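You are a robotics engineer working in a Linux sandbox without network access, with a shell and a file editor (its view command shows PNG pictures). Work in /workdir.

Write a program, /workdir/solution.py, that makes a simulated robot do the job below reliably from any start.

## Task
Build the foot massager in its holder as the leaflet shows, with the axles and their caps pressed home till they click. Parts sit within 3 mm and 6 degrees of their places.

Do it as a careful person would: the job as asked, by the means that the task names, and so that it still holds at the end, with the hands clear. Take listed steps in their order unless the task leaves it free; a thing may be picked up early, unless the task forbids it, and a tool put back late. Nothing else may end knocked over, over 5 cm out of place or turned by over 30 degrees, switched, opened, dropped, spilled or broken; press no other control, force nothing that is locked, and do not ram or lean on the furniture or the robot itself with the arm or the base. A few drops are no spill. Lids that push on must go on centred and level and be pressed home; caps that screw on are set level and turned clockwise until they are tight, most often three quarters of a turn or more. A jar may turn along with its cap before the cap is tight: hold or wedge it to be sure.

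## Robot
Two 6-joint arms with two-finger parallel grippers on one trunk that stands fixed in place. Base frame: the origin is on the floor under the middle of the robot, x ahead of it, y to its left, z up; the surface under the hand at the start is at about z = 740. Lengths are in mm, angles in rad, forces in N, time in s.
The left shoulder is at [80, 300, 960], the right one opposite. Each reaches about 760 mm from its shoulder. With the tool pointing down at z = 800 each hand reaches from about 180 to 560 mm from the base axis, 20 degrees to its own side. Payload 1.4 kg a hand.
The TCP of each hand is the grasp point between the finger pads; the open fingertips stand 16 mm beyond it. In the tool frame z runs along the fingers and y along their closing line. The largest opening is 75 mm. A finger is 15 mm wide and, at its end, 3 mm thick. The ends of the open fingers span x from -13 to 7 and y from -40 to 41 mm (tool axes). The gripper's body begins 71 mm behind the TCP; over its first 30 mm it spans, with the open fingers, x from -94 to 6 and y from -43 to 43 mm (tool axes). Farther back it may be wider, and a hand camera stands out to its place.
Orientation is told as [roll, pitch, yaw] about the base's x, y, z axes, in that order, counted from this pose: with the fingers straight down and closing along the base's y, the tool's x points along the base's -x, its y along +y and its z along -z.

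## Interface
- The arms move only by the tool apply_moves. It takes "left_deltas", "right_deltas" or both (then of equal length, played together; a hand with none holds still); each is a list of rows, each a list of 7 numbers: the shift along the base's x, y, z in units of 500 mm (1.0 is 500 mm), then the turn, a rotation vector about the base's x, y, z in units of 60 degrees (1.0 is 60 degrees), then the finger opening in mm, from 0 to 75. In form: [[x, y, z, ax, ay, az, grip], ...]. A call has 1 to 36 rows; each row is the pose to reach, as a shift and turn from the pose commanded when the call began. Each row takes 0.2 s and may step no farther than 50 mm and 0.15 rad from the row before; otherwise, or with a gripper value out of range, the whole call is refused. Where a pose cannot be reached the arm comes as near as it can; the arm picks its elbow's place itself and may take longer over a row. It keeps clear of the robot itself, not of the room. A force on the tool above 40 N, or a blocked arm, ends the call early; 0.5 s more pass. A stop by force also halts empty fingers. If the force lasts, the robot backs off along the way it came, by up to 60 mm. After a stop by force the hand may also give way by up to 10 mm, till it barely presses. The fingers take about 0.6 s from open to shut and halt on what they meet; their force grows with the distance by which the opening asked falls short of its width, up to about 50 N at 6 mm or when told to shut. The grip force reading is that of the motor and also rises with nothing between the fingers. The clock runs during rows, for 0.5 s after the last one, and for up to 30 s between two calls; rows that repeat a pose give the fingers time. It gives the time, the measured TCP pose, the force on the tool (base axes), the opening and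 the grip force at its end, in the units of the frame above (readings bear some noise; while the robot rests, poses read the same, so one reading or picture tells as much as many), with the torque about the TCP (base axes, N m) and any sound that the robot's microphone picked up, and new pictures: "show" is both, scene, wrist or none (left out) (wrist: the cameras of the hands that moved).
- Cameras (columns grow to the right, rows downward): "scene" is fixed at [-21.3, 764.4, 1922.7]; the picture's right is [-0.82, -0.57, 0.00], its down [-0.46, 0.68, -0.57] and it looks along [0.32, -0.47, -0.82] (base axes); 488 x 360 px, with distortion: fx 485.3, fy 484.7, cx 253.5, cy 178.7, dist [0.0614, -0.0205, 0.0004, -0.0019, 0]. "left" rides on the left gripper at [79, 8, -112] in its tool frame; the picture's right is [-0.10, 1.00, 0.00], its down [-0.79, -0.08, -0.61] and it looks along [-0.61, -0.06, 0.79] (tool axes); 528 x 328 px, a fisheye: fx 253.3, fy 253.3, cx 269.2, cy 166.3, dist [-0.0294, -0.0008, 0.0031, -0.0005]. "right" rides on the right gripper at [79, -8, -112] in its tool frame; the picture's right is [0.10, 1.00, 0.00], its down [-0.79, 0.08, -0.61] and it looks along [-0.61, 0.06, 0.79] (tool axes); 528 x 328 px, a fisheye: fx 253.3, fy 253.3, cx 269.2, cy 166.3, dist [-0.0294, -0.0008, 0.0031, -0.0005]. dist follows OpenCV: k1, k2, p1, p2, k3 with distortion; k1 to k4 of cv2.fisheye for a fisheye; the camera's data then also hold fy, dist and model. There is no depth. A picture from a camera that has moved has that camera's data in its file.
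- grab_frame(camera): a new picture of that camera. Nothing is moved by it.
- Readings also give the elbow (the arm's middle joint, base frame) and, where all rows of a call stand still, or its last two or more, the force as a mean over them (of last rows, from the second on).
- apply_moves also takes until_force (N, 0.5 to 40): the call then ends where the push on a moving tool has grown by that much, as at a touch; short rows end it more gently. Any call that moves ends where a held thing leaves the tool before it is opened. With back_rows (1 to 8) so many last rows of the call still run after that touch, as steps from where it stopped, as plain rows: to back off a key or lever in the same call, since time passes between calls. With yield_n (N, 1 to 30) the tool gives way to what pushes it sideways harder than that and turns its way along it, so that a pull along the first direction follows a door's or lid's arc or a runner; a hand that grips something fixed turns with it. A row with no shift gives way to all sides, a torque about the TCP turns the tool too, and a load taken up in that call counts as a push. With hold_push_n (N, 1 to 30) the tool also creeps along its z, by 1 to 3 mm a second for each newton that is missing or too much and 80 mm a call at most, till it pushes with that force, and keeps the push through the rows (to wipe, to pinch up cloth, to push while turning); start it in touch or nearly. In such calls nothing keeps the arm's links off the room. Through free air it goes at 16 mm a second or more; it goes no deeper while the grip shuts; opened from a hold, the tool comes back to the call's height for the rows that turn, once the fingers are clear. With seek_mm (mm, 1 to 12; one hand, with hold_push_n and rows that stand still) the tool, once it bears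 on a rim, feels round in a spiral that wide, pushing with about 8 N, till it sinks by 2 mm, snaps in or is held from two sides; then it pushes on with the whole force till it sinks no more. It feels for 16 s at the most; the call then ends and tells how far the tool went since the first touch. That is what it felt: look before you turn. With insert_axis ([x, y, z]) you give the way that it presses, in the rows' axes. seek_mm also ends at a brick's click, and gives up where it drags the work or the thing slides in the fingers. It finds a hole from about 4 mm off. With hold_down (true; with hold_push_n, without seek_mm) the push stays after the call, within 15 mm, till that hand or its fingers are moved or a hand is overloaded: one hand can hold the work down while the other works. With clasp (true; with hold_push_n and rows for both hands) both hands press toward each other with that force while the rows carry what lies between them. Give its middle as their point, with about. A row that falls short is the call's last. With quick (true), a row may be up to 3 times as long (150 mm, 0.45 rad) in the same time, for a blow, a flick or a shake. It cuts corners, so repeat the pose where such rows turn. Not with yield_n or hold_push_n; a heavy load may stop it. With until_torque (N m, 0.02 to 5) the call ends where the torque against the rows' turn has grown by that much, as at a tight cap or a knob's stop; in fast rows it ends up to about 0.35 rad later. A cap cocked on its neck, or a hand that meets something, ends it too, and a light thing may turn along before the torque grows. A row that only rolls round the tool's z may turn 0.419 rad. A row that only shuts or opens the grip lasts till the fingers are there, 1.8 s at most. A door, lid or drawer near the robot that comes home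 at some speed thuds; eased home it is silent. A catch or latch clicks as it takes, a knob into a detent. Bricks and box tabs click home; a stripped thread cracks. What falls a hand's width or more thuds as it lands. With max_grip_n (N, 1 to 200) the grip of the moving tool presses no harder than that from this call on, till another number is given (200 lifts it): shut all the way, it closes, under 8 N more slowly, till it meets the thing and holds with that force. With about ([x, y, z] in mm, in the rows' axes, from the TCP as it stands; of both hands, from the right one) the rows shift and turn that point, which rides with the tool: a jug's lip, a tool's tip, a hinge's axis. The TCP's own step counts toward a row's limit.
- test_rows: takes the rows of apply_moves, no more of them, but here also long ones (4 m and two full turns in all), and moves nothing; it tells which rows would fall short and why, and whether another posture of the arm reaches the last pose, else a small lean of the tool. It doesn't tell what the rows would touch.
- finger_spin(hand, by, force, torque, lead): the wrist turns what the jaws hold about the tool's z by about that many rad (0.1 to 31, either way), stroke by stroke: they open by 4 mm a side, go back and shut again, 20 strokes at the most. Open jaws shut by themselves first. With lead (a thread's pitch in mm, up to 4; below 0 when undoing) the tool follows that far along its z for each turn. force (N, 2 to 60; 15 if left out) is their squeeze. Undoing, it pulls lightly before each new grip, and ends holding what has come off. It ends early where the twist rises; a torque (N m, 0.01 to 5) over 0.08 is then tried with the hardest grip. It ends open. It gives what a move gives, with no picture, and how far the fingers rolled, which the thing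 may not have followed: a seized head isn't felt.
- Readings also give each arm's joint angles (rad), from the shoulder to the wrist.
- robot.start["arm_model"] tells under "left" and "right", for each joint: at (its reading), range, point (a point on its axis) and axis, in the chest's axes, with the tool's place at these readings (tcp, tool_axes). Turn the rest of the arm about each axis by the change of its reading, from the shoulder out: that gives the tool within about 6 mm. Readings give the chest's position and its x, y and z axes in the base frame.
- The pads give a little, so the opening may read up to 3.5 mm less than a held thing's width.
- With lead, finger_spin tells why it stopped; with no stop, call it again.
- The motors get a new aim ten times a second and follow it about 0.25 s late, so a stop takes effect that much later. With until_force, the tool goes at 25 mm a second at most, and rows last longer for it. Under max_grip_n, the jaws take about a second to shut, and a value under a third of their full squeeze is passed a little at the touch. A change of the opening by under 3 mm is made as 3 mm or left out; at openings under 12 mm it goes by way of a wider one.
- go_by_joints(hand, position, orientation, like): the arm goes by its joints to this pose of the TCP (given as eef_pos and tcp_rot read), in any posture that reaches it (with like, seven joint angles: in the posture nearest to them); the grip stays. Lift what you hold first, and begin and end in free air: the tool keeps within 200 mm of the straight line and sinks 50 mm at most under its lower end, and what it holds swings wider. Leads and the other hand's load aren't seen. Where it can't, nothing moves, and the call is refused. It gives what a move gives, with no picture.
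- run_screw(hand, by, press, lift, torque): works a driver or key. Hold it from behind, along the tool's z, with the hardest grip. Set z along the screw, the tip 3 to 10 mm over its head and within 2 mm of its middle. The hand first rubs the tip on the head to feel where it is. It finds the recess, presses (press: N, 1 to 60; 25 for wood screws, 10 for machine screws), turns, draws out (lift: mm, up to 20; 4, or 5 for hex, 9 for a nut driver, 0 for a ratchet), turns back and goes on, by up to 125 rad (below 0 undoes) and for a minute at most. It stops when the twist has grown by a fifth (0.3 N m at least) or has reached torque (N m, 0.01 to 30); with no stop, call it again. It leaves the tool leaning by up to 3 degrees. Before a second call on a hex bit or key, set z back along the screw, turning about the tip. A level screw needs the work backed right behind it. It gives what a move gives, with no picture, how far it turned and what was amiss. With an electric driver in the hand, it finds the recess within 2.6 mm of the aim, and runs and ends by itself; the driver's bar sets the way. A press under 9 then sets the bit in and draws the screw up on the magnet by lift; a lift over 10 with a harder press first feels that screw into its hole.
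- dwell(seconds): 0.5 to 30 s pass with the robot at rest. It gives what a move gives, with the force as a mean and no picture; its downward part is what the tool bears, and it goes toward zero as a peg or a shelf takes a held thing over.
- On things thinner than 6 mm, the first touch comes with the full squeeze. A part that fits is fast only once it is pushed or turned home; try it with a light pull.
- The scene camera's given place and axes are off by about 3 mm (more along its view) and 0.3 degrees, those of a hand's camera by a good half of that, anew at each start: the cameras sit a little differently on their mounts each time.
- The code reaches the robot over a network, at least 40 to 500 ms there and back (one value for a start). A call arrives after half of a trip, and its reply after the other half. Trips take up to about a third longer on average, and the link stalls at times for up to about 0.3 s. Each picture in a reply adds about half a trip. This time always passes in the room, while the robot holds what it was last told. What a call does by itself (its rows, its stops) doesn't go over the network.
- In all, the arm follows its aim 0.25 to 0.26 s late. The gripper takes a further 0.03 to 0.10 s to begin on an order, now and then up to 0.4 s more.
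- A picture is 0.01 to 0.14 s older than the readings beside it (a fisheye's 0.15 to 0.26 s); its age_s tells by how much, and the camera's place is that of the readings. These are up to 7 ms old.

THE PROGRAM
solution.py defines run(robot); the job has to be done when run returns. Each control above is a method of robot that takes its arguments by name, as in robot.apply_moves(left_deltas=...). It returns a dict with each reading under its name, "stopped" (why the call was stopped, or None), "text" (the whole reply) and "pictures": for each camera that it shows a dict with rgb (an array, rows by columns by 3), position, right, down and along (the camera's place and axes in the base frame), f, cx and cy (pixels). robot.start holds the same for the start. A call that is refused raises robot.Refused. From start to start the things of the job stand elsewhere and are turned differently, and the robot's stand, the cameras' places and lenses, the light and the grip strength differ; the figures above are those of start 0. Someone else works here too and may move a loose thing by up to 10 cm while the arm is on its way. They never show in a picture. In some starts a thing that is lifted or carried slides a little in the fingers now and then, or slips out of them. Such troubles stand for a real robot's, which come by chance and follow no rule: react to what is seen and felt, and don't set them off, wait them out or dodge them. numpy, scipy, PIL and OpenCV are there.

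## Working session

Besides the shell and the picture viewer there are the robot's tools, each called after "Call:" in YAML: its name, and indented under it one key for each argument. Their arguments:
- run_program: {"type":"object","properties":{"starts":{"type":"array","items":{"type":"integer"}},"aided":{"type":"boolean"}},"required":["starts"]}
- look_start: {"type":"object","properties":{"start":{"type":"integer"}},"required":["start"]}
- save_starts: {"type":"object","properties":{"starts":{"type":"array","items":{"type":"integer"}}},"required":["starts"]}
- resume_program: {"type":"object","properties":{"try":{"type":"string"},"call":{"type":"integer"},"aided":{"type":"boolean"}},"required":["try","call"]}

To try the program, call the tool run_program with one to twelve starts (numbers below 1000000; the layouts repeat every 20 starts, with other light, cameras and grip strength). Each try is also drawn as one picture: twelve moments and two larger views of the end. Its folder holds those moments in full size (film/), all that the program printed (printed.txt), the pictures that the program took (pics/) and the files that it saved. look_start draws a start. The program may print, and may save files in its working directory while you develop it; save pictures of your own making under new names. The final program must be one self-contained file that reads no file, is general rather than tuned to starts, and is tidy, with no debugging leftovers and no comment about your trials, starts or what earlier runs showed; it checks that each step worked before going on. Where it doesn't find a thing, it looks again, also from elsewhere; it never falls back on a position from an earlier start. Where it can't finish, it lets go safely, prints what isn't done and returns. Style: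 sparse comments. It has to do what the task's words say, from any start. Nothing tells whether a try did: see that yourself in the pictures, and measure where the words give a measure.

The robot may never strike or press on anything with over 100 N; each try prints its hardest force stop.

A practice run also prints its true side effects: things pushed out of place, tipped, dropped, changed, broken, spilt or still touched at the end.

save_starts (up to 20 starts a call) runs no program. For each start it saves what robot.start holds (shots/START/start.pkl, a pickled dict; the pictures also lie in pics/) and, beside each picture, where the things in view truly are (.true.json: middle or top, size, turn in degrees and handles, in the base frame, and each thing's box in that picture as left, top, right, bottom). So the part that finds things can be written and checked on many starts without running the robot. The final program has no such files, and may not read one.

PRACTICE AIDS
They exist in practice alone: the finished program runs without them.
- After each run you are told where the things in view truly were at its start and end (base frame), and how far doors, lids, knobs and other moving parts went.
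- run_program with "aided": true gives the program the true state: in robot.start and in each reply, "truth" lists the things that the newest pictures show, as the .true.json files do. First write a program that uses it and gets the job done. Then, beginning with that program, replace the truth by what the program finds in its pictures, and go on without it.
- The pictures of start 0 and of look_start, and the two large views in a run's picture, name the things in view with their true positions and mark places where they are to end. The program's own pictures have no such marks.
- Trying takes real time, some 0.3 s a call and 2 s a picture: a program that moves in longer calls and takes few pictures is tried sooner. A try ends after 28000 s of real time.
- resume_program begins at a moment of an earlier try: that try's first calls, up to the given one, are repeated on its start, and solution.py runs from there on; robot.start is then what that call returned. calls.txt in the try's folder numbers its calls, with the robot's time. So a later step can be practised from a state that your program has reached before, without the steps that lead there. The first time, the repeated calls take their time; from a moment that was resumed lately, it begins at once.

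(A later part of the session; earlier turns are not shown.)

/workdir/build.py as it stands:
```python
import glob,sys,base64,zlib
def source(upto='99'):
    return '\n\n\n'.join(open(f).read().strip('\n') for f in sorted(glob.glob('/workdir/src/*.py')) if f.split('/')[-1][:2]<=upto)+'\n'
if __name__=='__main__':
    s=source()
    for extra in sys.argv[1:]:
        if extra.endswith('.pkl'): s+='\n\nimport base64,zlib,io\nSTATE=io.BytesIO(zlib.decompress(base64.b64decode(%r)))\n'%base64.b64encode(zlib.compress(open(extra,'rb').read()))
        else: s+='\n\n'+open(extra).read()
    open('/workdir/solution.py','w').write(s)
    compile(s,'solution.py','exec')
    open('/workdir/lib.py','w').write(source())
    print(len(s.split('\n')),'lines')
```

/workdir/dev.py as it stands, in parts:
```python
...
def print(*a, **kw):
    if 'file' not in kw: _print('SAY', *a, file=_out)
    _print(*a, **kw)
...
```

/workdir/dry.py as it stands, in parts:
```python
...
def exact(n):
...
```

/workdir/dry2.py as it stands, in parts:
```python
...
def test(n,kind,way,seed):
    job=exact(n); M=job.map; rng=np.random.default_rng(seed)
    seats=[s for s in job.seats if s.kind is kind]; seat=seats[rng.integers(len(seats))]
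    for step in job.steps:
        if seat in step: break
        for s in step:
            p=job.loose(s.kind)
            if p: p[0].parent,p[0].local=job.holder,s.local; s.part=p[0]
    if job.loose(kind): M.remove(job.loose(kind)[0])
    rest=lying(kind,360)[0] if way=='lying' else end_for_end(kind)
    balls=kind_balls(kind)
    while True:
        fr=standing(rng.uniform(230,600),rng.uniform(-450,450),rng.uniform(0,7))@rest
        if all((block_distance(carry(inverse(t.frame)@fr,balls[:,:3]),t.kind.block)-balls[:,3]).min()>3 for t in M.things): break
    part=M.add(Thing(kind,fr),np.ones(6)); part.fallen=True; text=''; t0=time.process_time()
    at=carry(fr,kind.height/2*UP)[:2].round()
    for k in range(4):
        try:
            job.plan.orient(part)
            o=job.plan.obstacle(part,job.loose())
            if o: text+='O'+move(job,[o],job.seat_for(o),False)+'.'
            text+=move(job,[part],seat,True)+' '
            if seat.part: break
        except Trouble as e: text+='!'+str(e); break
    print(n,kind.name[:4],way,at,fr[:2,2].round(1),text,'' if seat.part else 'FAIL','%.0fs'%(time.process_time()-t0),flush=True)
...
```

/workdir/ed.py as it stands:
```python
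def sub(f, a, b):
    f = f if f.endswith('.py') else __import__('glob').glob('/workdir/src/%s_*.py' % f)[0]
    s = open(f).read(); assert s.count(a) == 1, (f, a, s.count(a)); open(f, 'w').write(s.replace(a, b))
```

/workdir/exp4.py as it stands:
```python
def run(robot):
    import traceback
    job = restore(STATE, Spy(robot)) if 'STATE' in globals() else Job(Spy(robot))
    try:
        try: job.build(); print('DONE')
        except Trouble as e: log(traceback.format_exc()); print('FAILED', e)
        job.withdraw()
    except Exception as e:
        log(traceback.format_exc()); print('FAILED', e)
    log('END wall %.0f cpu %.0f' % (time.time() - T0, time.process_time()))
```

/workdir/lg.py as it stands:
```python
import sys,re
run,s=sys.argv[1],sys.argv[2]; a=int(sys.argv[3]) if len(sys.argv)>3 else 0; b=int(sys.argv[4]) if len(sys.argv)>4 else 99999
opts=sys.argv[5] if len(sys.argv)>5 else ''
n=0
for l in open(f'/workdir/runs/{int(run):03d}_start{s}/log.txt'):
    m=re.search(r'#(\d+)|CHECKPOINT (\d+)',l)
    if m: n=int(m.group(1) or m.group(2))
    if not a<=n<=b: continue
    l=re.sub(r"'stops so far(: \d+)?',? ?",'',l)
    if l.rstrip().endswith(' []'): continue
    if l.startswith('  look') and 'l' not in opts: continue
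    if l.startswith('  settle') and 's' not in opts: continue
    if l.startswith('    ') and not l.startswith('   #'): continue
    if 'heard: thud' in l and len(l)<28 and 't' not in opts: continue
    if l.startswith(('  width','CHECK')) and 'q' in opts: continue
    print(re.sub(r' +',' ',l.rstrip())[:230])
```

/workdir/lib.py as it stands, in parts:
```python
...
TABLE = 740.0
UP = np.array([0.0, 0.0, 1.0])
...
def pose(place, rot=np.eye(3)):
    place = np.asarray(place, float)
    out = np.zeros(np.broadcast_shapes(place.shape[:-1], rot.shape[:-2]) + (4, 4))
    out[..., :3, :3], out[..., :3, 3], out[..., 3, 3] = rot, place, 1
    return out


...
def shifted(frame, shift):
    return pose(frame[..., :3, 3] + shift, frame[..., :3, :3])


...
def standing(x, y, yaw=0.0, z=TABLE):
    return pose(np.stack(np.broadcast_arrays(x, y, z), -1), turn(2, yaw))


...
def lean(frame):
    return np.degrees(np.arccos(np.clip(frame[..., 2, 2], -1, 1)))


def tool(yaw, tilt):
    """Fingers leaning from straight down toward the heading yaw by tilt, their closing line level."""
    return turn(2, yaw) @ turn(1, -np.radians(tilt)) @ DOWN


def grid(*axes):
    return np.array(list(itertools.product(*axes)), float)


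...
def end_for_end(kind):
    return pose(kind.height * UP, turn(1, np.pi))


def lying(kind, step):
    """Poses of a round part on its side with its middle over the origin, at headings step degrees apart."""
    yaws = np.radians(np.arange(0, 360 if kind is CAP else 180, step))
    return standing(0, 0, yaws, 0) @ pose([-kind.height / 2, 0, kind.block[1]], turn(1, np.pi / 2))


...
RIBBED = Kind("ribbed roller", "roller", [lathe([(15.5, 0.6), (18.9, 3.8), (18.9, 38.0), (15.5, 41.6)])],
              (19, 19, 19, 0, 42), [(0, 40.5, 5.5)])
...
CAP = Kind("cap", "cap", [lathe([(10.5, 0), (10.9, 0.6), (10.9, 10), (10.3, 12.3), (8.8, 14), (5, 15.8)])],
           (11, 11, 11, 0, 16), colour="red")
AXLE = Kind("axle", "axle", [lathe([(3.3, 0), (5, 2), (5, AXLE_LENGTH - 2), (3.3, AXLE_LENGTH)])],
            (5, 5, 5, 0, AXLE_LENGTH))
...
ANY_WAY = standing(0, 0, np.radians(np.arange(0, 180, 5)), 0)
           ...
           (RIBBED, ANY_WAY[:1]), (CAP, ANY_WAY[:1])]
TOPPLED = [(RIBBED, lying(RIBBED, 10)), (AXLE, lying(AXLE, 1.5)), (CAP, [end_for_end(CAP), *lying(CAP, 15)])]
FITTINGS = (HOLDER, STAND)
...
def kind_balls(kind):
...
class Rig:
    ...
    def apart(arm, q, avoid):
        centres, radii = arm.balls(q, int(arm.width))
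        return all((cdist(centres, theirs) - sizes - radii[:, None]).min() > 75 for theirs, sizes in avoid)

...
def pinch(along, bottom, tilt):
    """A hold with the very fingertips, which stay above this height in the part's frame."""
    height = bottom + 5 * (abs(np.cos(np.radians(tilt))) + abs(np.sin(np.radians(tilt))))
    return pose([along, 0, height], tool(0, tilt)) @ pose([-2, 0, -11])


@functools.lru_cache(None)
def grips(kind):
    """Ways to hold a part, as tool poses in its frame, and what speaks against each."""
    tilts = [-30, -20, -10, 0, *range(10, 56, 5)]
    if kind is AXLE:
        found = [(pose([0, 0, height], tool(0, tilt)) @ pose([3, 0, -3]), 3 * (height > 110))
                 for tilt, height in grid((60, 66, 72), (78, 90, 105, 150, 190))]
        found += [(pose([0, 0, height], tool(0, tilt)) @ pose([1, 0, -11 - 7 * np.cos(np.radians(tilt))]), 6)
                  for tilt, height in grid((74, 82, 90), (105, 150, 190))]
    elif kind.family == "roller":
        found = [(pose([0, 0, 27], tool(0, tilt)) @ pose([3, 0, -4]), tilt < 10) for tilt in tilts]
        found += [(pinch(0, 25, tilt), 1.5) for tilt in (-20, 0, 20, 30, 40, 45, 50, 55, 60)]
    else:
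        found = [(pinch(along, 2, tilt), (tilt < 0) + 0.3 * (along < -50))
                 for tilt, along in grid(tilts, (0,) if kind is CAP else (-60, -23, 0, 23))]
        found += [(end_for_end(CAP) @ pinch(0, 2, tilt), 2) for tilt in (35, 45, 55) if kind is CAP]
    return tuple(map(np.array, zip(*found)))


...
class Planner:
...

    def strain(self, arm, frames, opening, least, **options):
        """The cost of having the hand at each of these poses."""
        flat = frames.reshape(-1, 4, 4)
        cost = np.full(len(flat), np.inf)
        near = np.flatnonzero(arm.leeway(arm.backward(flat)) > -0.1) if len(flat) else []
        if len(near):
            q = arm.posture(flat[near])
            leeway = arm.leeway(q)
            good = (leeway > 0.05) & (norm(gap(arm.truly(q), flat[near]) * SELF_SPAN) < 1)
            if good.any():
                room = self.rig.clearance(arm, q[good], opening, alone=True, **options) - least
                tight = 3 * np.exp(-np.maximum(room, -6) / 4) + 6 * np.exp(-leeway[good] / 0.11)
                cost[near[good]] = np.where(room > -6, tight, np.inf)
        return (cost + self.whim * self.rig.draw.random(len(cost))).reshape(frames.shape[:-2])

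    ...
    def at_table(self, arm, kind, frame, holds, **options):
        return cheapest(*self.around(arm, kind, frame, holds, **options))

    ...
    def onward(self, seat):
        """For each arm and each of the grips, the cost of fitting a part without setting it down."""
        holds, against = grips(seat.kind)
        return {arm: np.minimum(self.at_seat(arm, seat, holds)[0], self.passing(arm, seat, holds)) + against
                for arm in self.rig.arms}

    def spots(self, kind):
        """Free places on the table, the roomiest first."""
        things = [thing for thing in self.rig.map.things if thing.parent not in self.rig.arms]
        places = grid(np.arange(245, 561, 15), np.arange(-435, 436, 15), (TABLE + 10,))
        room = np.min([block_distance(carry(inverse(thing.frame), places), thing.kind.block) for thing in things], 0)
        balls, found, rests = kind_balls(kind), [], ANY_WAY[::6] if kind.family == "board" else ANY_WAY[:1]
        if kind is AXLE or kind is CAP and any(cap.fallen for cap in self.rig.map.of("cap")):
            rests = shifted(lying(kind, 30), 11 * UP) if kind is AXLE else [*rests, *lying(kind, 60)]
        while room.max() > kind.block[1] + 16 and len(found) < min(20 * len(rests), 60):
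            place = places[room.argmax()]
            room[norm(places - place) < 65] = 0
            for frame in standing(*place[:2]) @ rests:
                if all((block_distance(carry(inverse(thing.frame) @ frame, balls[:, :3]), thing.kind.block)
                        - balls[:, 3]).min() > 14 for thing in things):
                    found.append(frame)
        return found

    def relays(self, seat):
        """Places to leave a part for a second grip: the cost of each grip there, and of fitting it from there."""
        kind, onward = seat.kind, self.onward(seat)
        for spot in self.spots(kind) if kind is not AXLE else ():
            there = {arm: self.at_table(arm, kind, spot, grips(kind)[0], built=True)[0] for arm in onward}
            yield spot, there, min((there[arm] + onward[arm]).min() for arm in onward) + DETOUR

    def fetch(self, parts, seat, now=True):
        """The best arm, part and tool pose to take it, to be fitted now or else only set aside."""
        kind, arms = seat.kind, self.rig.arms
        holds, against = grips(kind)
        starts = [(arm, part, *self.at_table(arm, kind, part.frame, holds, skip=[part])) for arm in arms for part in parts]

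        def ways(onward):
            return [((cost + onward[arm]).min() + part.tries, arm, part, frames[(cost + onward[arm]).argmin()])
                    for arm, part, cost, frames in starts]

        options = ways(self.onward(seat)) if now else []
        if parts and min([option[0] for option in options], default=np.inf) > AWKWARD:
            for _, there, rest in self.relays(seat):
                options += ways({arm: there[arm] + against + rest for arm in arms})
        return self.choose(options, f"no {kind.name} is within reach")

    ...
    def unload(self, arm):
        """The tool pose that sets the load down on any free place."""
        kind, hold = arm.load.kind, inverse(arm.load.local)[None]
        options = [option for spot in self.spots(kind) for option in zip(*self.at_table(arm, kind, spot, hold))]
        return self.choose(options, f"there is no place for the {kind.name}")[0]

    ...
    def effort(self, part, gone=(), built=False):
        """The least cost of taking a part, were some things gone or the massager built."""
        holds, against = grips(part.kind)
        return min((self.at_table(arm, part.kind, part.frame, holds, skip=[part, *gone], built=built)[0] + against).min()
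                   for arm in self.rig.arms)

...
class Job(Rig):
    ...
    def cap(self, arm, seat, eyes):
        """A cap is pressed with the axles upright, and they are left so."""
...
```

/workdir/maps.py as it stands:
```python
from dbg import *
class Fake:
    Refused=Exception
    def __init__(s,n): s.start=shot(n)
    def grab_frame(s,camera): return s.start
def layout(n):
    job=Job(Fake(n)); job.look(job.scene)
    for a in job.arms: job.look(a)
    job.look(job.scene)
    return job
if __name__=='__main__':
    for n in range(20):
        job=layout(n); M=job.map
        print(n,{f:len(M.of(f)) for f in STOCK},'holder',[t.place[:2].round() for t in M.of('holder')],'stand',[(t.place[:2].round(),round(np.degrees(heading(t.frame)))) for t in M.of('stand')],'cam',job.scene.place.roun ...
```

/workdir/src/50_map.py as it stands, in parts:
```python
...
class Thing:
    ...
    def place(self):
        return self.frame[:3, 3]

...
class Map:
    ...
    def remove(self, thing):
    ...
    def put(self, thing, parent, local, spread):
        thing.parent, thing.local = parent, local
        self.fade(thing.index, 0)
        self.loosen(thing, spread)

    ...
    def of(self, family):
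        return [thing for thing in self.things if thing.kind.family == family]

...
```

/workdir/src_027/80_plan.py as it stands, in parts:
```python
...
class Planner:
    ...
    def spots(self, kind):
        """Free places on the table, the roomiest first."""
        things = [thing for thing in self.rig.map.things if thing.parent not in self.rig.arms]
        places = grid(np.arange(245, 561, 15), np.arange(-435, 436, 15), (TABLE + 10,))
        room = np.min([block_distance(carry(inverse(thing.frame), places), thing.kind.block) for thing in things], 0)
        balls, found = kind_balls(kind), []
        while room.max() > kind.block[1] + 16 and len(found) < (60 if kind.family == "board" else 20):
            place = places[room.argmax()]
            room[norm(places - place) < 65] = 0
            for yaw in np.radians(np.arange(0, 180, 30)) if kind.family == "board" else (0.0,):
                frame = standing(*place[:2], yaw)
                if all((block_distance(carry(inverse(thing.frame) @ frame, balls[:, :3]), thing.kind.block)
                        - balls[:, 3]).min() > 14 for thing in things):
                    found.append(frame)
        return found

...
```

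```bash
cd /workdir && pkill -f dry2.py; python3 - <<'EOF'
from ed import sub
sub('20', '''def lying(kind, step):
    """Poses of a round part on its side with its middle over the origin, at headings step degrees apart."""
    yaws = np.radians(np.arange(0, 360 if kind is CAP else 180, step))
    return''', '''def lying(kind, span, step):
    """Poses of a round part on its side with its middle over the origin, at headings step degrees apart."""
    yaws = np.radians(np.arange(0, span, step))
    return''')
sub('20', '''TOPPLED = [(RIBBED, lying(RIBBED, 10)), (AXLE, lying(AXLE, 1.5)), (CAP, [end_for_end(CAP), *lying(CAP, 15)])]''',
 '''TOPPLED = [(RIBBED, lying(RIBBED, 180, 10)), (AXLE, lying(AXLE, 180, 1.5)),
           (CAP, [end_for_end(CAP), *lying(CAP, 360, 15)])]''')
sub('80', '''def grips(kind):
''', '''def grips(kind, toppled=False):
''')
sub('80', '''        found += [(pose([0, 0, height], tool(0, tilt)) @ pose([1, 0, -11 - 7 * np.cos(np.radians(tilt))]), 6)
                  for tilt, height in grid((74, 82, 90), (105, 150, 190))]
''', '')
sub('80', '''        found += [(end_for_end(CAP) @ pinch(0, 2, tilt), 2) for tilt in (35, 45, 55) if kind is CAP]
''', '''    if toppled:
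        heights = {"axle": (105, 150), "roller": (25,), "cap": (9,)}[kind.family]
        for height, side, slant in grid(heights, (1, -1), (-24, -12, 0, 12, 24)):
            beyond = min(0.55 * kind.block[1] + 2, kind.block[1] - abs(slant) / 8)
            found.append((pose([0, 0, height], tool(0, side * (90 + slant))) @ pose([1, 0, beyond - 16]), 6 - beyond / 2))
        found += [(end_for_end(CAP) @ pinch(0, 2, tilt), 2) for tilt in (0, 15, 30, 45) if kind is CAP]
''')
sub('80', '''    def strain(self, arm, frames, opening, least, **options):''', '''    def toppled(self, kind):
        return kind.family != "board" and any(part.fallen and part.kind is kind for part in self.rig.map.things)

    def grips(self, kind):
        return grips(kind, self.toppled(kind))

    def strain(self, arm, frames, opening, least, **options):''')
sub('80', "holds, against = grips(seat.kind)", "holds, against = self.grips(seat.kind)")
sub('80', "grips(kind)[0], built=True)", "self.grips(kind)[0], built=True)")
sub('80', "holds, against = grips(kind)\n", "holds, against = self.grips(kind)\n")
sub('80', "holds, against = grips(part.kind)", "holds, against = self.grips(part.kind)")
sub('80', '''        balls, found, rests = kind_balls(kind), [], ANY_WAY[::6] if kind.family == "board" else ANY_WAY[:1]
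        if kind is AXLE or kind is CAP and any(cap.fallen for cap in self.rig.map.of("cap")):
            rests = shifted(lying(kind, 30), 11 * UP) if kind is AXLE else [*rests, *lying(kind, 60)]
''', '''        balls, found = kind_balls(kind), []
        rests = {"board": ANY_WAY[::6], "axle": []}.get(kind.family, ANY_WAY[:1])
        if kind is AXLE or self.toppled(kind):
            rests = [*rests, *lying(kind, 360, 60)]
''')
sub('80', "for spot in self.spots(kind) if kind is not AXLE else ():", "for spot in self.spots(kind) if kind is not AXLE or self.toppled(kind) else ():")
sub('80', '''        options = [option for spot in self.spots(kind) for option in zip(*self.at_table(arm, kind, spot, hold))]
''', '''        spots = [shifted(spot, 10 * (kind is AXLE) * UP) for spot in self.spots(kind)]
        options = [option for spot in spots for option in zip(*self.at_table(arm, kind, spot, hold))]
''')
sub('dry2.py', "lying(kind,360)[0]", "lying(kind,1,1)[0]")
EOF
python3 build.py dev.py exp4.py; for k in r a c u; do (OMP_NUM_THREADS=1 OPENBLAS_NUM_THREADS=1 timeout 570 python3 dry2.py $k > /tmp/dry2_$k.txt 2>&1 &) ; done; sleep 420; cat /tmp/dry2_[racu].txt | cut -c1-110
```

```text
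2245 lines
0 axle lying [567. 169.] [0.2 1. ] l l   8s
1 axle lying [ 374. -131.] [-0.1 -1. ] r2(32)   3s
2 axle lying [447. 291.] [-0.5  0.9] l   2s
3 axle lying [475. 181.] [-1.   0.1] l4(30)   5s
4 axle lying [369. 228.] [ 0.4 -0.9] l1(36)   3s
5 axle lying [ 597. -363.] [-0.9 -0.4] r r2(34)   8s
6 axle lying [ 245. -339.] [-1.  -0.1] r2(36)   2s
7 axle lying [ 412. -381.] [-1.   0.2] r4(28)   6s
8 axle lying [ 464. -344.] [-0.8  0.6] r2(34)   3s
9 axle lying [ 585. -329.] [-1.  0.] r1(36)   3s
10 axle lying [319. 339.] [0.9 0.5] l4(26)   5s
11 axle lying [ 514. -352.] [ 0.8 -0.6] r r3(28)   9s
12 axle lying [542. 269.] [1.  0.1] l5(24)   4s
13 axle lying [400. 449.] [-0.9 -0.3] l l4(26)   9s
14 axle lying [ 289. -441.] [-0.7 -0.7] r1(36)   3s
15 axle lying [ 230. -344.] [-0.3 -0.9] r   3s
16 axle lying [554. 411.] [0.9 0.4] l2(34)   3s
17 axle lying [267. 371.] [0.6 0.8] l1(36)   3s
18 axle lying [ 426. -417.] [-0. -1.] r   2s
19 axle lying [501. 287.] [0.5 0.8] l<2>3(28)   4s
0 cap lying [590.  87.] [ 0.7 -0.7] !no cap is within reach FAIL 3s
1 cap lying [363. 256.] [-0.5 -0.8] l1   0s
2 cap lying [447. 291.] [-0.5  0.9] l1   3s
3 cap lying [ 313. -286.] [ 1.  -0.3] r1   3s
4 cap lying [ 486. -256.] [0.6 0.8] r3   5s
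5 cap lying [ 597. -363.] [-0.9 -0.4] r r1   7s
6 cap lying [ 245. -339.] [-1.  -0.1] !no cap is within reach FAIL 2s
7 cap lying [407.   2.] [ 0.4 -0.9] r1   2s
8 cap lying [ 464. -344.] [-0.8  0.6] r r1   5s
9 cap lying [541. 225.] [-0.7  0.7] l l1   5s
10 cap lying [420. 191.] [-0.9 -0.4] l l5(24)   10s
11 cap lying [293.   5.] [-0.1 -1. ] l3   5s
12 cap lying [542. 269.] [1.  0.1] l l5   10s
13 cap lying [ 286. -320.] [-0.4 -0.9] r1   0s
14 cap lying [283. -60.] [ 0.2 -1. ] r1   3s
15 cap lying [ 230. -344.] [-0.3 -0.9] r r1   6s
16 cap lying [554. 411.] [0.9 0.4] l l1   5s
17 cap lying [288.  94.] [-0.8  0.6] r3   4s
18 cap lying [ 577. -200.] [0.1 1. ] !no cap is within reach FAIL 2s
19 cap lying [501. 287.] [0.5 0.8] l4   5s
0 ribb lying [590.  87.] [ 0.7 -0.7] l<-2>   4s
1 ribb lying [363. 256.] [-0.5 -0.8] l   0s
2 ribb lying [447. 291.] [-0.5  0.9] l   0s
3 ribb lying [ 313. -286.] [ 1.  -0.3] r   0s
4 ribb lying [ 486. -256.] [0.6 0.8] r   0s
5 ribb lying [ 597. -363.] [-0.9 -0.4] r r   6s
6 ribb lying [ 245. -339.] [-1.  -0.1] r   0s
7 ribb lying [ 412. -381.] [-1.   0.2] r   0s
8 ribb lying [ 464. -344.] [-0.8  0.6] r   0s
9 ribb lying [541. 225.] [-0.7  0.7] l   0s
10 ribb lying [420. 191.] [-0.9 -0.4] l l   5s
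11 ribb lying [ 514. -352.] [ 0.8 -0.6] r r   6s
12 ribb lying [542. 269.] [1.  0.1] l   0s
13 ribb lying [400. 449.] [-0.9 -0.3] l l   6s
14 ribb lying [455. 131.] [-1.   0.1] !no ribbed roller is within reach FAIL 3s
15 ribb lying [ 230. -344.] [-0.3 -0.9] r   0s
16 ribb lying [554. 411.] [0.9 0.4] l   0s
17 ribb lying [ 420. -178.] [ 0.2 -1. ] r   0s
18 ribb lying [ 577. -200.] [0.1 1. ] r   0s
19 ribb lying [501. 287.] [0.5 0.8] l l   6s
0 cap up [590.  87.] [ 0. -0.] !no cap is within reach FAIL 3s
1 cap up [363. 256.] [-0. -0.] !no cap is within reach FAIL 3s
2 cap up [447. 291.] [-0.  0.] !no cap is within reach FAIL 3s
3 cap up [ 313. -286.] [ 0. -0.] !no cap is within reach FAIL 3s
4 cap up [ 486. -256.] [0. 0.] !no cap is within reach FAIL 3s
5 cap up [ 597. -363.] [-0. -0.] !no cap is within reach FAIL 3s
6 cap up [ 245. -339.] [-0. -0.] !no cap is within reach FAIL 2s
7 cap up [407.   2.] [ 0. -0.] !no cap is within reach FAIL 2s
8 cap up [ 464. -344.] [-0.  0.] !no cap is within reach FAIL 3s
9 cap up [541. 225.] [-0.  0.] !no cap is within reach FAIL 3s
10 cap up [420. 191.] [-0. -0.] !no cap is within reach FAIL 2s
11 cap up [293.   5.] [-0. -0.] !no cap is within reach FAIL 2s
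12 cap up [542. 269.] [0. 0.] !no cap is within reach FAIL 3s
13 cap up [ 286. -320.] [-0. -0.] !no cap is within reach FAIL 3s
14 cap up [283. -60.] [ 0. -0.] !no cap is within reach FAIL 3s
15 cap up [ 230. -344.] [-0. -0.] !no cap is within reach FAIL 3s
16 cap up [554. 411.] [0. 0.] !no cap is within reach FAIL 3s
17 cap up [288.  94.] [-0.  0.] !no cap is within reach FAIL 3s
18 cap up [ 577. -200.] [0. 0.] !no cap is within reach FAIL 3s
19 cap up [501. 287.] [0. 0.] !no cap is within reach FAIL 3s
```

```bash
cd /workdir && pkill -f dry2.py; cat > /tmp/u.py <<'EOF'
from dry import *
job=exact(3); M=job.map
for t in list(M.things):
    if t is not job.holder and t in M.things: M.remove(t)
arm=job.arms[1]
tilts=np.arange(-50,71,5)
H=np.array([end_for_end(CAP)@pinch(0,2,t) for t in tilts])
print(tilts)
print(job.plan.at_table(arm,CAP,standing(400,-380)@end_for_end(CAP),H)[0].round(1))
print(np.min([job.plan.at_table(arm,CAP,standing(400,-380)@r,H)[0] for r in lying(CAP,360,30)],0).round(1))
EOF
PYTHONPATH=. python3 /tmp/u.py
```

```text
Traceback (most recent call last):
  File "/tmp/u.py", line 1, in <module>
    from dry import *
  File "/workdir/dry.py", line 1, in <module>
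    from maps import *
  File "/workdir/maps.py", line 1, in <module>
    from dbg import *
  File "/workdir/dbg.py", line 2, in <module>
    import numpy as np, cv2
ModuleNotFoundError: No module named 'cv2'
```

```bash
cd /workdir && cp /tmp/u.py u.py && python3 u.py
```

```text
[-50 -45 -40 -35 -30 -25 -20 -15 -10  -5   0   5  10  15  20  25  30  35  40  45  50  55  60  65  70]
[ inf  inf  inf  1.8  0.3  0.3  0.3  0.2  0.2  0.2  0.2  0.2  0.2  0.2  0.2  0.2  0.2  0.2  0.2  0.2  0.4 11.5  inf  inf  inf]
[ 0.1  0.1  0.2  7.   inf  inf  inf  inf  inf  inf  inf  inf  inf  inf  inf  inf  inf  inf  inf  inf 10.   1.1  0.2  0.2  0.1]
```

```bash
cd /workdir && python3 - <<'EOF'
from ed import sub
sub('80', "for tilt in (0, 15, 30, 45) if kind is CAP]", "for tilt in (-30, 45, 50) if kind is CAP]")
sub('80', "rests = [*rests, *lying(kind, 360, 60)]", "rests = [*rests, *shifted(lying(kind, 360, 60), 6 * (kind is CAP) * UP)]")
sub('90', '''        self.map.put(part, None, shifted(spot, (part.place - spot[:3, 3]) * [1, 1, 0]), [3, 3, 0.15, 0.002, 0.002, 0.06])
''', '''        place = np.r_[part.place[:2], TABLE + part.kind.block[1] * (lean(spot) > 45)]
        self.map.put(part, None, pose(place, spot[:3, :3]), [3, 3, 0.15, 0.002, 0.002, 0.06])
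''')
EOF
python3 build.py dev.py exp4.py; OMP_NUM_THREADS=1 timeout 500 python3 dry2.py u | cut -c1-100
```

```text
2246 lines
0 cap up [590.  87.] [ 0. -0.] r r3   9s
1 cap up [363. 256.] [-0. -0.] r r1   5s
2 cap up [447. 291.] [-0.  0.] l l1   5s
3 cap up [ 313. -286.] [ 0. -0.] l l1   5s
4 cap up [ 486. -256.] [0. 0.] !no cap is within reach FAIL 2s
5 cap up [ 597. -363.] [-0. -0.] r r1   6s
6 cap up [ 245. -339.] [-0. -0.] l l9(20)   8s
7 cap up [407.   2.] [ 0. -0.] l l1   4s
8 cap up [ 464. -344.] [-0.  0.] r r1   5s
9 cap up [541. 225.] [-0.  0.] l l1   5s
10 cap up [420. 191.] [-0. -0.] !the cap can be neither fitted nor set down as it is held FAIL 4s
11 cap up [293.   5.] [-0. -0.] l l1   4s
12 cap up [542. 269.] [0. 0.] l l l5   14s
13 cap up [ 286. -320.] [-0. -0.] l l r1   9s
14 cap up [283. -60.] [ 0. -0.] l l1   5s
15 cap up [ 230. -344.] [-0. -0.] l l1   5s
16 cap up [554. 411.] [0. 0.] l l1   5s
17 cap up [288.  94.] [-0.  0.] r r1   4s
18 cap up [ 577. -200.] [0. 0.] !no cap is within reach FAIL 2s
19 cap up [501. 287.] [0. 0.] l l5(24)   9s
```

Call:
run_program:
  starts: [34,35,36]

```text
start 34: the program ran to its end; ended at 1261 s after 704 calls; force stops 1, the hardest at 40 N; side effects: none; picture: runs/028_start34/film.png
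truly, at the start (base frame, mm): ribbed roller middle [542.0, 27.0, 761.0], turned 5.0 degrees; knobbed roller middle [479.0, -60.0, 761.0], turned -180.0 degrees; ribbed roller middle [280.0, 203.0, 761.0], turned -149.0 degrees; knobbed roller middle [221.0, -199.0, 761.0], turned -74.0 degrees; ribbed roller middle [406.0, 230.0, 761.0], turned 178.0 degrees; knobbed roller middle [499.0, 107.0, 761.0], turned -36.0 degrees; middle rail middle [237.0, 24.0, 747.0], turned 128.0 degrees; knobbed roller middle [306.0, -166.0, 761.0], turned 130.0 degrees; ribbed roller middle [463.0, 309.0, 761.0], turned -42.0 degrees; knobbed roller middle [595.0, -230.0, 761.0], turned 93.0 degrees; ribbed roller middle [237.0, -132.0, 761.0], turned 94.0 degrees; knobbed roller middle [520.0, 240.0, 761.0], turned 160.0 degrees; ribbed roller middle [487.0, 406.0, 761.0], turned 60.0 degrees; end board middle [342.0, 368.0, 749.0], turned 106.0 degrees; wooden axle middle [479.0, -148.0, 860.0], turned -91.0 degrees; wooden axle middle [478.0, -196.0, 860.0], turned -91.0 degrees
truly, at the end (base frame, mm): ribbed roller middle [380.0, 4.0, 925.0], turned 20.0 degrees; knobbed roller middle [380.0, 3.0, 883.0], turned 151.0 degrees; ribbed roller middle [379.0, 96.0, 785.0], turned -163.0 degrees; knobbed roller middle [379.0, 50.0, 925.0], turned -3.0 degrees; ribbed roller middle [379.0, 49.0, 883.0], turned 180.0 degrees; knobbed roller middle [379.0, 3.0, 827.0], turned -28.0 degrees; middle rail middle [380.0, 49.0, 855.0], turned 90.0 degrees; knobbed roller middle [379.0, 95.0, 883.0], turned 124.0 degrees; ribbed roller middle [380.0, 50.0, 827.0], turned -168.0 degrees; knobbed roller middle [380.0, 96.0, 827.0], turned 119.0 degrees; ribbed roller middle [379.0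, 96.0, 925.0], turned 132.0 degrees; knobbed roller middle [379.0, 50.0, 785.0], turned 135.0 degrees; ribbed roller middle [380.0, 3.0, 785.0], turned -25.0 degrees; end board middle [379.0, 50.0, 955.0], turned 91.0 degrees; axle cap middle [379.0, 4.0, 973.0], turned 33.0 degrees; axle cap middle [379.0, 50.0, 973.0], turned 151.0 degrees
Trying again: the right arm was stopped (stopped in row 4 (right hand): the force on the tool passed its limit at 40 N (the readings are from after the stop); the commanded pose is now the measured one).
DONE

start 35: the program ran to its end; ended at 1545 s after 818 calls; force stops 0; side effects: none; picture: runs/028_start35/film.png
truly, at the start (base frame, mm): ribbed roller middle [368.0, 305.0, 761.0], turned 114.0 degrees; knobbed roller middle [314.0, -112.0, 761.0], turned -102.0 degrees; ribbed roller middle [326.0, 424.0, 761.0], turned -69.0 degrees; knobbed roller middle [191.0, -149.0, 761.0], turned -124.0 degrees; ribbed roller middle [421.0, 224.0, 761.0], turned -63.0 degrees; knobbed roller middle [525.0, 178.0, 761.0], turned 79.0 degrees; middle rail middle [221.0, 118.0, 747.0], turned -115.0 degrees; knobbed roller middle [406.0, -314.0, 761.0], turned -138.0 degrees; ribbed roller middle [467.0, 111.0, 761.0], turned 11.0 degrees; knobbed roller middle [379.0, -223.0, 761.0], turned 127.0 degrees; ribbed roller middle [250.0, -388.0, 761.0], turned 96.0 degrees; knobbed roller middle [352.0, 224.0, 761.0], turned 106.0 degrees; ribbed roller middle [455.0, 337.0, 761.0], turned -102.0 degrees; end board middle [221.0, 310.0, 749.0], turned -142.0 degrees; wooden axle middle [535.0, -134.0, 860.0], turned -76.0 degrees; wooden axle middle [547.0, -181.0, 860.0], turned -76.0 degrees
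truly, at the end (base frame, mm): ribbed roller middle [379.0, 49.0, 883.0], turned 132.0 degrees; knobbed roller middle [380.0, 96.0, 827.0], turned -130.0 degrees; ribbed roller middle [379.0, 50.0, 827.0], turned -118.0 degrees; knobbed roller middle [379.0, 50.0, 925.0], turned -45.0 degrees; ribbed roller middle [380.0, 3.0, 785.0], turned -137.0 degrees; knobbed roller middle [379.0, 49.0, 785.0], turned 82.0 degrees; middle rail middle [379.0, 50.0, 855.0], turned -90.0 degrees; knobbed roller middle [380.0, 3.0, 883.0], turned -152.0 degrees; ribbed roller middle [379.0, 3.0, 925.0], turned 18.0 degrees; knobbed roller middle [380.0, 96.0, 883.0], turned 125.0 degrees; ribbed roller middle [379.0, 95.0, 925.0], turned -109.0 degrees; knobbed roller middle [379.0, 4.0, 827.0], turned 88.0 degrees; ribbed roller middle [380.0, 95.0, 785.0], turned -95.0 degrees; end board middle [379.0, 50.0, 955.0], turned 90.0 degrees; axle cap middle [379.0, 3.0, 973.0], turned 108.0 degrees; axle cap middle [380.0, 49.0, 973.0], turned -67.0 degrees
Trying again: the left arm has no free way.
Trying again: the left arm has no free way.
Trying again: the left arm has no free way.
Trying again: the left arm has no free way.
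Trying again: the left arm was stopped (out of reach).
Trying again: the left arm was stopped (out of reach).
Trying again: the left arm was stopped (out of reach).
DONE

start 36: the program ran to its end; ended at 2106 s after 1071 calls; force stops 1, the hardest at 40 N; side effects: none; picture: runs/028_start36/film.png
truly, at the start (base frame, mm): ribbed roller middle [626.0, 301.0, 761.0], turned -119.0 degrees; knobbed roller middle [546.0, -105.0, 761.0], turned 150.0 degrees; ribbed roller middle [294.0, -107.0, 761.0], turned 52.0 degrees; knobbed roller middle [442.0, -305.0, 761.0], turned 89.0 degrees; ribbed roller middle [482.0, 172.0, 761.0], turned 17.0 degrees; knobbed roller middle [509.0, 273.0, 761.0], turned 151.0 degrees; middle rail middle [338.0, 73.0, 747.0], turned -98.0 degrees; knobbed roller middle [324.0, -347.0, 761.0], turned -147.0 degrees; ribbed roller middle [415.0, 203.0, 761.0], turned -10.0 degrees; knobbed roller middle [557.0, -8.0, 761.0], turned -57.0 degrees; ribbed roller middle [314.0, -268.0, 761.0], turned 164.0 degrees; knobbed roller middle [567.0, 182.0, 761.0], turned 123.0 degrees; ribbed roller middle [534.0, 85.0, 761.0], turned -91.0 degrees; end board middle [311.0, 249.0, 749.0], turned -60.0 degrees; wooden axle middle [518.0, -222.0, 860.0], turned -84.0 degrees; wooden axle middle [523.0, -270.0, 860.0], turned -84.0 degrees
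truly, at the end (base frame, mm): ribbed roller middle [429.0, -47.0, 785.0], turned 171.0 degrees; knobbed roller middle [429.0, 45.0, 827.0], turned -173.0 degrees; ribbed roller middle [429.0, 46.0, 785.0], turned 75.0 degrees; knobbed roller middle [429.0, -46.0, 883.0], turned 144.0 degrees; ribbed roller middle [430.0, -1.0, 827.0], turned -8.0 degrees; knobbed roller middle [430.0, -1.0, 785.0], turned 121.0 degrees; middle rail middle [428.0, -1.0, 855.0], turned -89.0 degrees; knobbed roller middle [428.0, -1.0, 925.0], turned 9.0 degrees; ribbed roller middle [429.0, 0.0, 883.0], turned -86.0 degrees; knobbed roller middle [428.0, 45.0, 883.0], turned -18.0 degrees; ribbed roller middle [428.0, 45.0, 925.0], turned 172.0 degrees; knobbed roller middle [429.0, -47.0, 827.0], turned 97.0 degrees; ribbed roller middle [429.0, -46.0, 925.0], turned -66.0 degrees; end board middle [428.0, -1.0, 955.0], turned -89.0 degrees; wooden axle middle [428.0, 45.0, 862.0], turned 7.0 degrees; wooden axle middle [429.0, -1.0, 862.0], turned 78.0 degrees
Trying again: the left arm was stopped (stopped in row 5 (left hand): the force on the tool passed its limit at 40 N (the readings are from after the stop); the commanded pose is now the measured one).
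Trying again: the cap is not between the fingers.
Trying again: the cap is not between the fingers.
Trying again: the cap is not between the fingers.
Trying again: the cap is not between the fingers.
Trying again: the cap is not between the fingers.
Trying again: the cap is not between the fingers.
Trying again: the cap is not between the fingers.
Trying again: the cap is not between the fingers.
Trying again: the right arm was held back.
FAILED the cap at 201 mm over hole 3 could not be fitted
```

```bash
cd /workdir && for s in 34 36; do echo == $s; python3 lg.py 28 $s 0 2000 ql | grep -v registered | grep -B7 -A3 "passed its limit" | cut -c1-190 | head -24; done
```

```text
== 34
 #641 ['heard: snap']
 pressed #642 True [34] [-0.4 -0.9 -9.1] [-1. 0.2] 1.0 F [-1.6 -0.8 -1.2]
 look #644 right moved [-0.1 0.4 0.1] 0.05deg sup 9900090680050090659 load [ 7.2 0.2 19.4] [-40. 1.8 -40.6] 0.00 0.9s
 look #644 left moved [-0. -0. -0.] 0.01deg sup 99900090068000550090659 0.9s
 look #647 scene moved [-0. -0. -0.] 0.00deg sup 99800050000000000000010 0.4s
PLAN #647 the cap at 201 mm over hole 1 right [389. -93. 740.] [ 0.32 0.63 -0.71]
 look #649 right moved [-0. 2.3 -0.1] 0.27deg sup 08900000800006090000010 0.5s
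 #650 ['stopped in row 4 (right hand): the force on the tool passed its limit at 40 N (the readings are from after the stop); the commanded pose is now the measured one']
SAY Trying again: the right arm was stopped (stopped in row 4 (right hand): the force on the tool passed its limit at 40 N (the readings are from after the stop); the commanded pose is now t
 look #654 scene moved [-0. -0. -0.1] 0.00deg sup 99800060000000000000030 0.4s
PLAN #654 the cap at 201 mm over hole 1 right [389. -93. 740.] [ 0.31 0.63 -0.71]
 look #656 right moved [ 0.8 -0.3 -0.5] 0.15deg sup 08900000900005090000010 0.5s
== 36
 look #584 left moved [-0.1 -0.1 0. ] 0.03deg sup 90678909894079485950 0.6s
 dipped #587 [ -0.4 0.1 -17.7] [-0.5 0.3] F [-2.8 -0.8 -1.2]
 look #593 left moved [0.4 0.1 0. ] 0.11deg sup 09545859809805051 0.4s
 seated [0.3 1.2 0.1]0.9 tips [0.9 1. ] [0.9 2.3] [-0.3 0.5]
 look #594 scene moved [-0. -0. -0.] 0.00deg sup 39000000888000000000000 0.3s
PLAN #594 the cap at 201 mm over hole 3 left [ 252. -182. 740.] [-0.07 -0.64 -0.77]
 look #596 left moved [-0.9 -0.9 0.1] 0.27deg sup 9998 0.2s
 #597 ['stopped in row 5 (left hand): the force on the tool passed its limit at 40 N (the readings are from after the stop); the commanded pose is now the measured one']
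SAY Trying again: the left arm was stopped (stopped in row 5 (left hand): the force on the tool passed its limit at 40 N (the readings are from after the stop); the commanded pose is now the
 look #600 scene moved [-0. 0. 0.] 0.00deg sup 09000000888000000000000 0.3s
PLAN #600 the cap at 201 mm over hole 3 right [ 436. -167. 740.] [ 0.49 -0.09 -0.87]
 look #603 right moved [1. 0.5 1.5] 0.43deg sup 7900070099000020300039 0.4s
```

```bash
cd /workdir && python3 lg.py 28 36 0 2000 q | grep -v registered | awk '/PLAN.*the end board/{n=1} n' | cut -c1-170 | head -70
```

```text
PLAN #564 the end board at 182 mm over hole 2 right [306. 251. 740.] [-0.38 0.67 -0.64]
 dipped #587 [ -0.4 0.1 -17.7] [-0.5 0.3] F [-2.8 -0.8 -1.2]
 seated [0.3 1.2 0.1]0.9 tips [0.9 1. ] [0.9 2.3] [-0.3 0.5]
PLAN #594 the cap at 201 mm over hole 3 left [ 252. -182. 740.] [-0.07 -0.64 -0.77]
 #597 ['stopped in row 5 (left hand): the force on the tool passed its limit at 40 N (the readings are from after the stop); the commanded pose is now the measured one']
SAY Trying again: the left arm was stopped (stopped in row 5 (left hand): the force on the tool passed its limit at 40 N (the readings are from after the stop); the comma
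PLAN #600 the cap at 201 mm over hole 3 right [ 436. -167. 740.] [ 0.49 -0.09 -0.87]
SAY Trying again: the cap is not between the fingers.
 MAP #626 +cap[ 429. -176.] -cap[ 436. -167.]
PLAN #626 the cap at 201 mm over hole 3 right [ 429. -176. 740.] [ 0.29 0.5 -0.82]
SAY Trying again: the cap is not between the fingers.
 MAP #651 +axl[ 532. -273.] -axl[ 513. -267.]
PLAN #651 the cap at 201 mm over hole 3 right [ 435. -219. 740.] [ 0.4 0.58 -0.71]
 MAP #653 -cap[ 429. -176.]
SAY Trying again: the cap is not between the fingers.
 MAP #675 +cap[ 435. -178.] +cap[ 449. -225.] -axl[ 532. -273.] -cap[ 435. -219.]
PLAN #675 the cap at 201 mm over hole 3 right [ 435. -178. 740.] [ 0.2 0.61 -0.77]
SAY Trying again: the cap is not between the fingers.
 MAP #699 +axl[ 543. -274.] +cap[ 459. -184.] -cap[ 437. -179.]
PLAN #699 the cap at 201 mm over hole 3 right [ 459. -184. 740.] [ 0.35 0.61 -0.71]
SAY Trying again: the cap is not between the fingers.
 MAP #723 +end[ 584. -272.] -axl[ 542. -274.]
PLAN #723 the cap at 201 mm over hole 3 right [ 449. -225. 740.] [ 0.66 0.26 -0.71]
 MAP #725 -cap[ 460. -185.]
 dipped #817 [-33.2 -83.9 -7.7] [-33.2 -82.3] F [-2.6 -1.4 1.4]
 trued #833 14 [-36.8 -76.9] F [-0.8 -0.8 0.5]
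 dipped #833 [-36.8 -76.9 -16.3] [-36.8 -76.9] F [-0.8 -0.8 0.5]
 pressed #840 False [26] [-49.8 -70.6 -49.8] [-49.8 -70.6] 3.5 F [-0.2 -1. -0.5]
 trued #856 14 [-41.5 -72.3] F [1.1 1.1 1.2]
REDO #858 the cap at 201 mm over hole 3 [-0. -0. 0.]
TAKEOVER left [ 0.5 -0.05 -0.87]
 MAP #861 +cap[ 464. -187.] +rib[ 508. -321.]
 MAP #863 -end[ 586. -274.]
SAY Trying again: the cap is not between the fingers.
REDO #869 the cap at 201 mm over hole 3 [-0.4 4.5 -0.3]
TAKEOVER left [ 0.02 -0.57 -0.82]
 MAP #871 +axl[ 553. -274.]
SAY Trying again: the cap is not between the fingers.
 MAP #892 +cap[491. 5.][ 0. -0. 1.]0.75
 MAP #896 +cap[491. 4.][-0. 0. 1.]1.00
PLAN #896 the cap at 201 mm over hole 3 right [ 464. -186. 740.] [ 0.61 0.46 -0.64]
SAY Trying again: the cap is not between the fingers.
PLAN #922 the cap at 201 mm over hole 3 right [ 465. -186. 740.] [ 0.09 0.7 -0.71]
SAY Trying again: the right arm was held back.
 MAP #930 +cap[ 475. -189.] -cap[ 464. -188.]
PLAN #930 the cap at 201 mm over hole 3 right [ 475. -189. 740.] [ 0.5 -0. -0.87]
 dipped #1026 [-13.8 -21.7 -8. ] [-13.7 -18.1] F [-3.6 -1.7 0. ]
 trued #1042 14 [-10.4 -15.9] F [-0.9 -0.2 0.6]
 dipped #1042 [-10.4 -15.9 -9.7] [-10.4 -15.9] F [-0.9 -0.2 0.6]
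 pressed #1051 False [32] [-12.5 -19.6 -10.8] [-12.5 -19.6] 1.2 F [-2.6 -1.3 1.7]
 trued #1067 14 [ -6.2 -16.2] F [-1.8 -0.8 -0.8]
Traceback (most recent call last):
 File "solution.py", line 2240, in run
 File "solution.py", line 2058, in build
 File "solution.py", line 2015, in mount
<run_path>.Trouble: the cap at 201 mm over hole 3 could not be fitted

SAY FAILED the cap at 201 mm over hole 3 could not be fitted
END wall 2704 cpu 181
```

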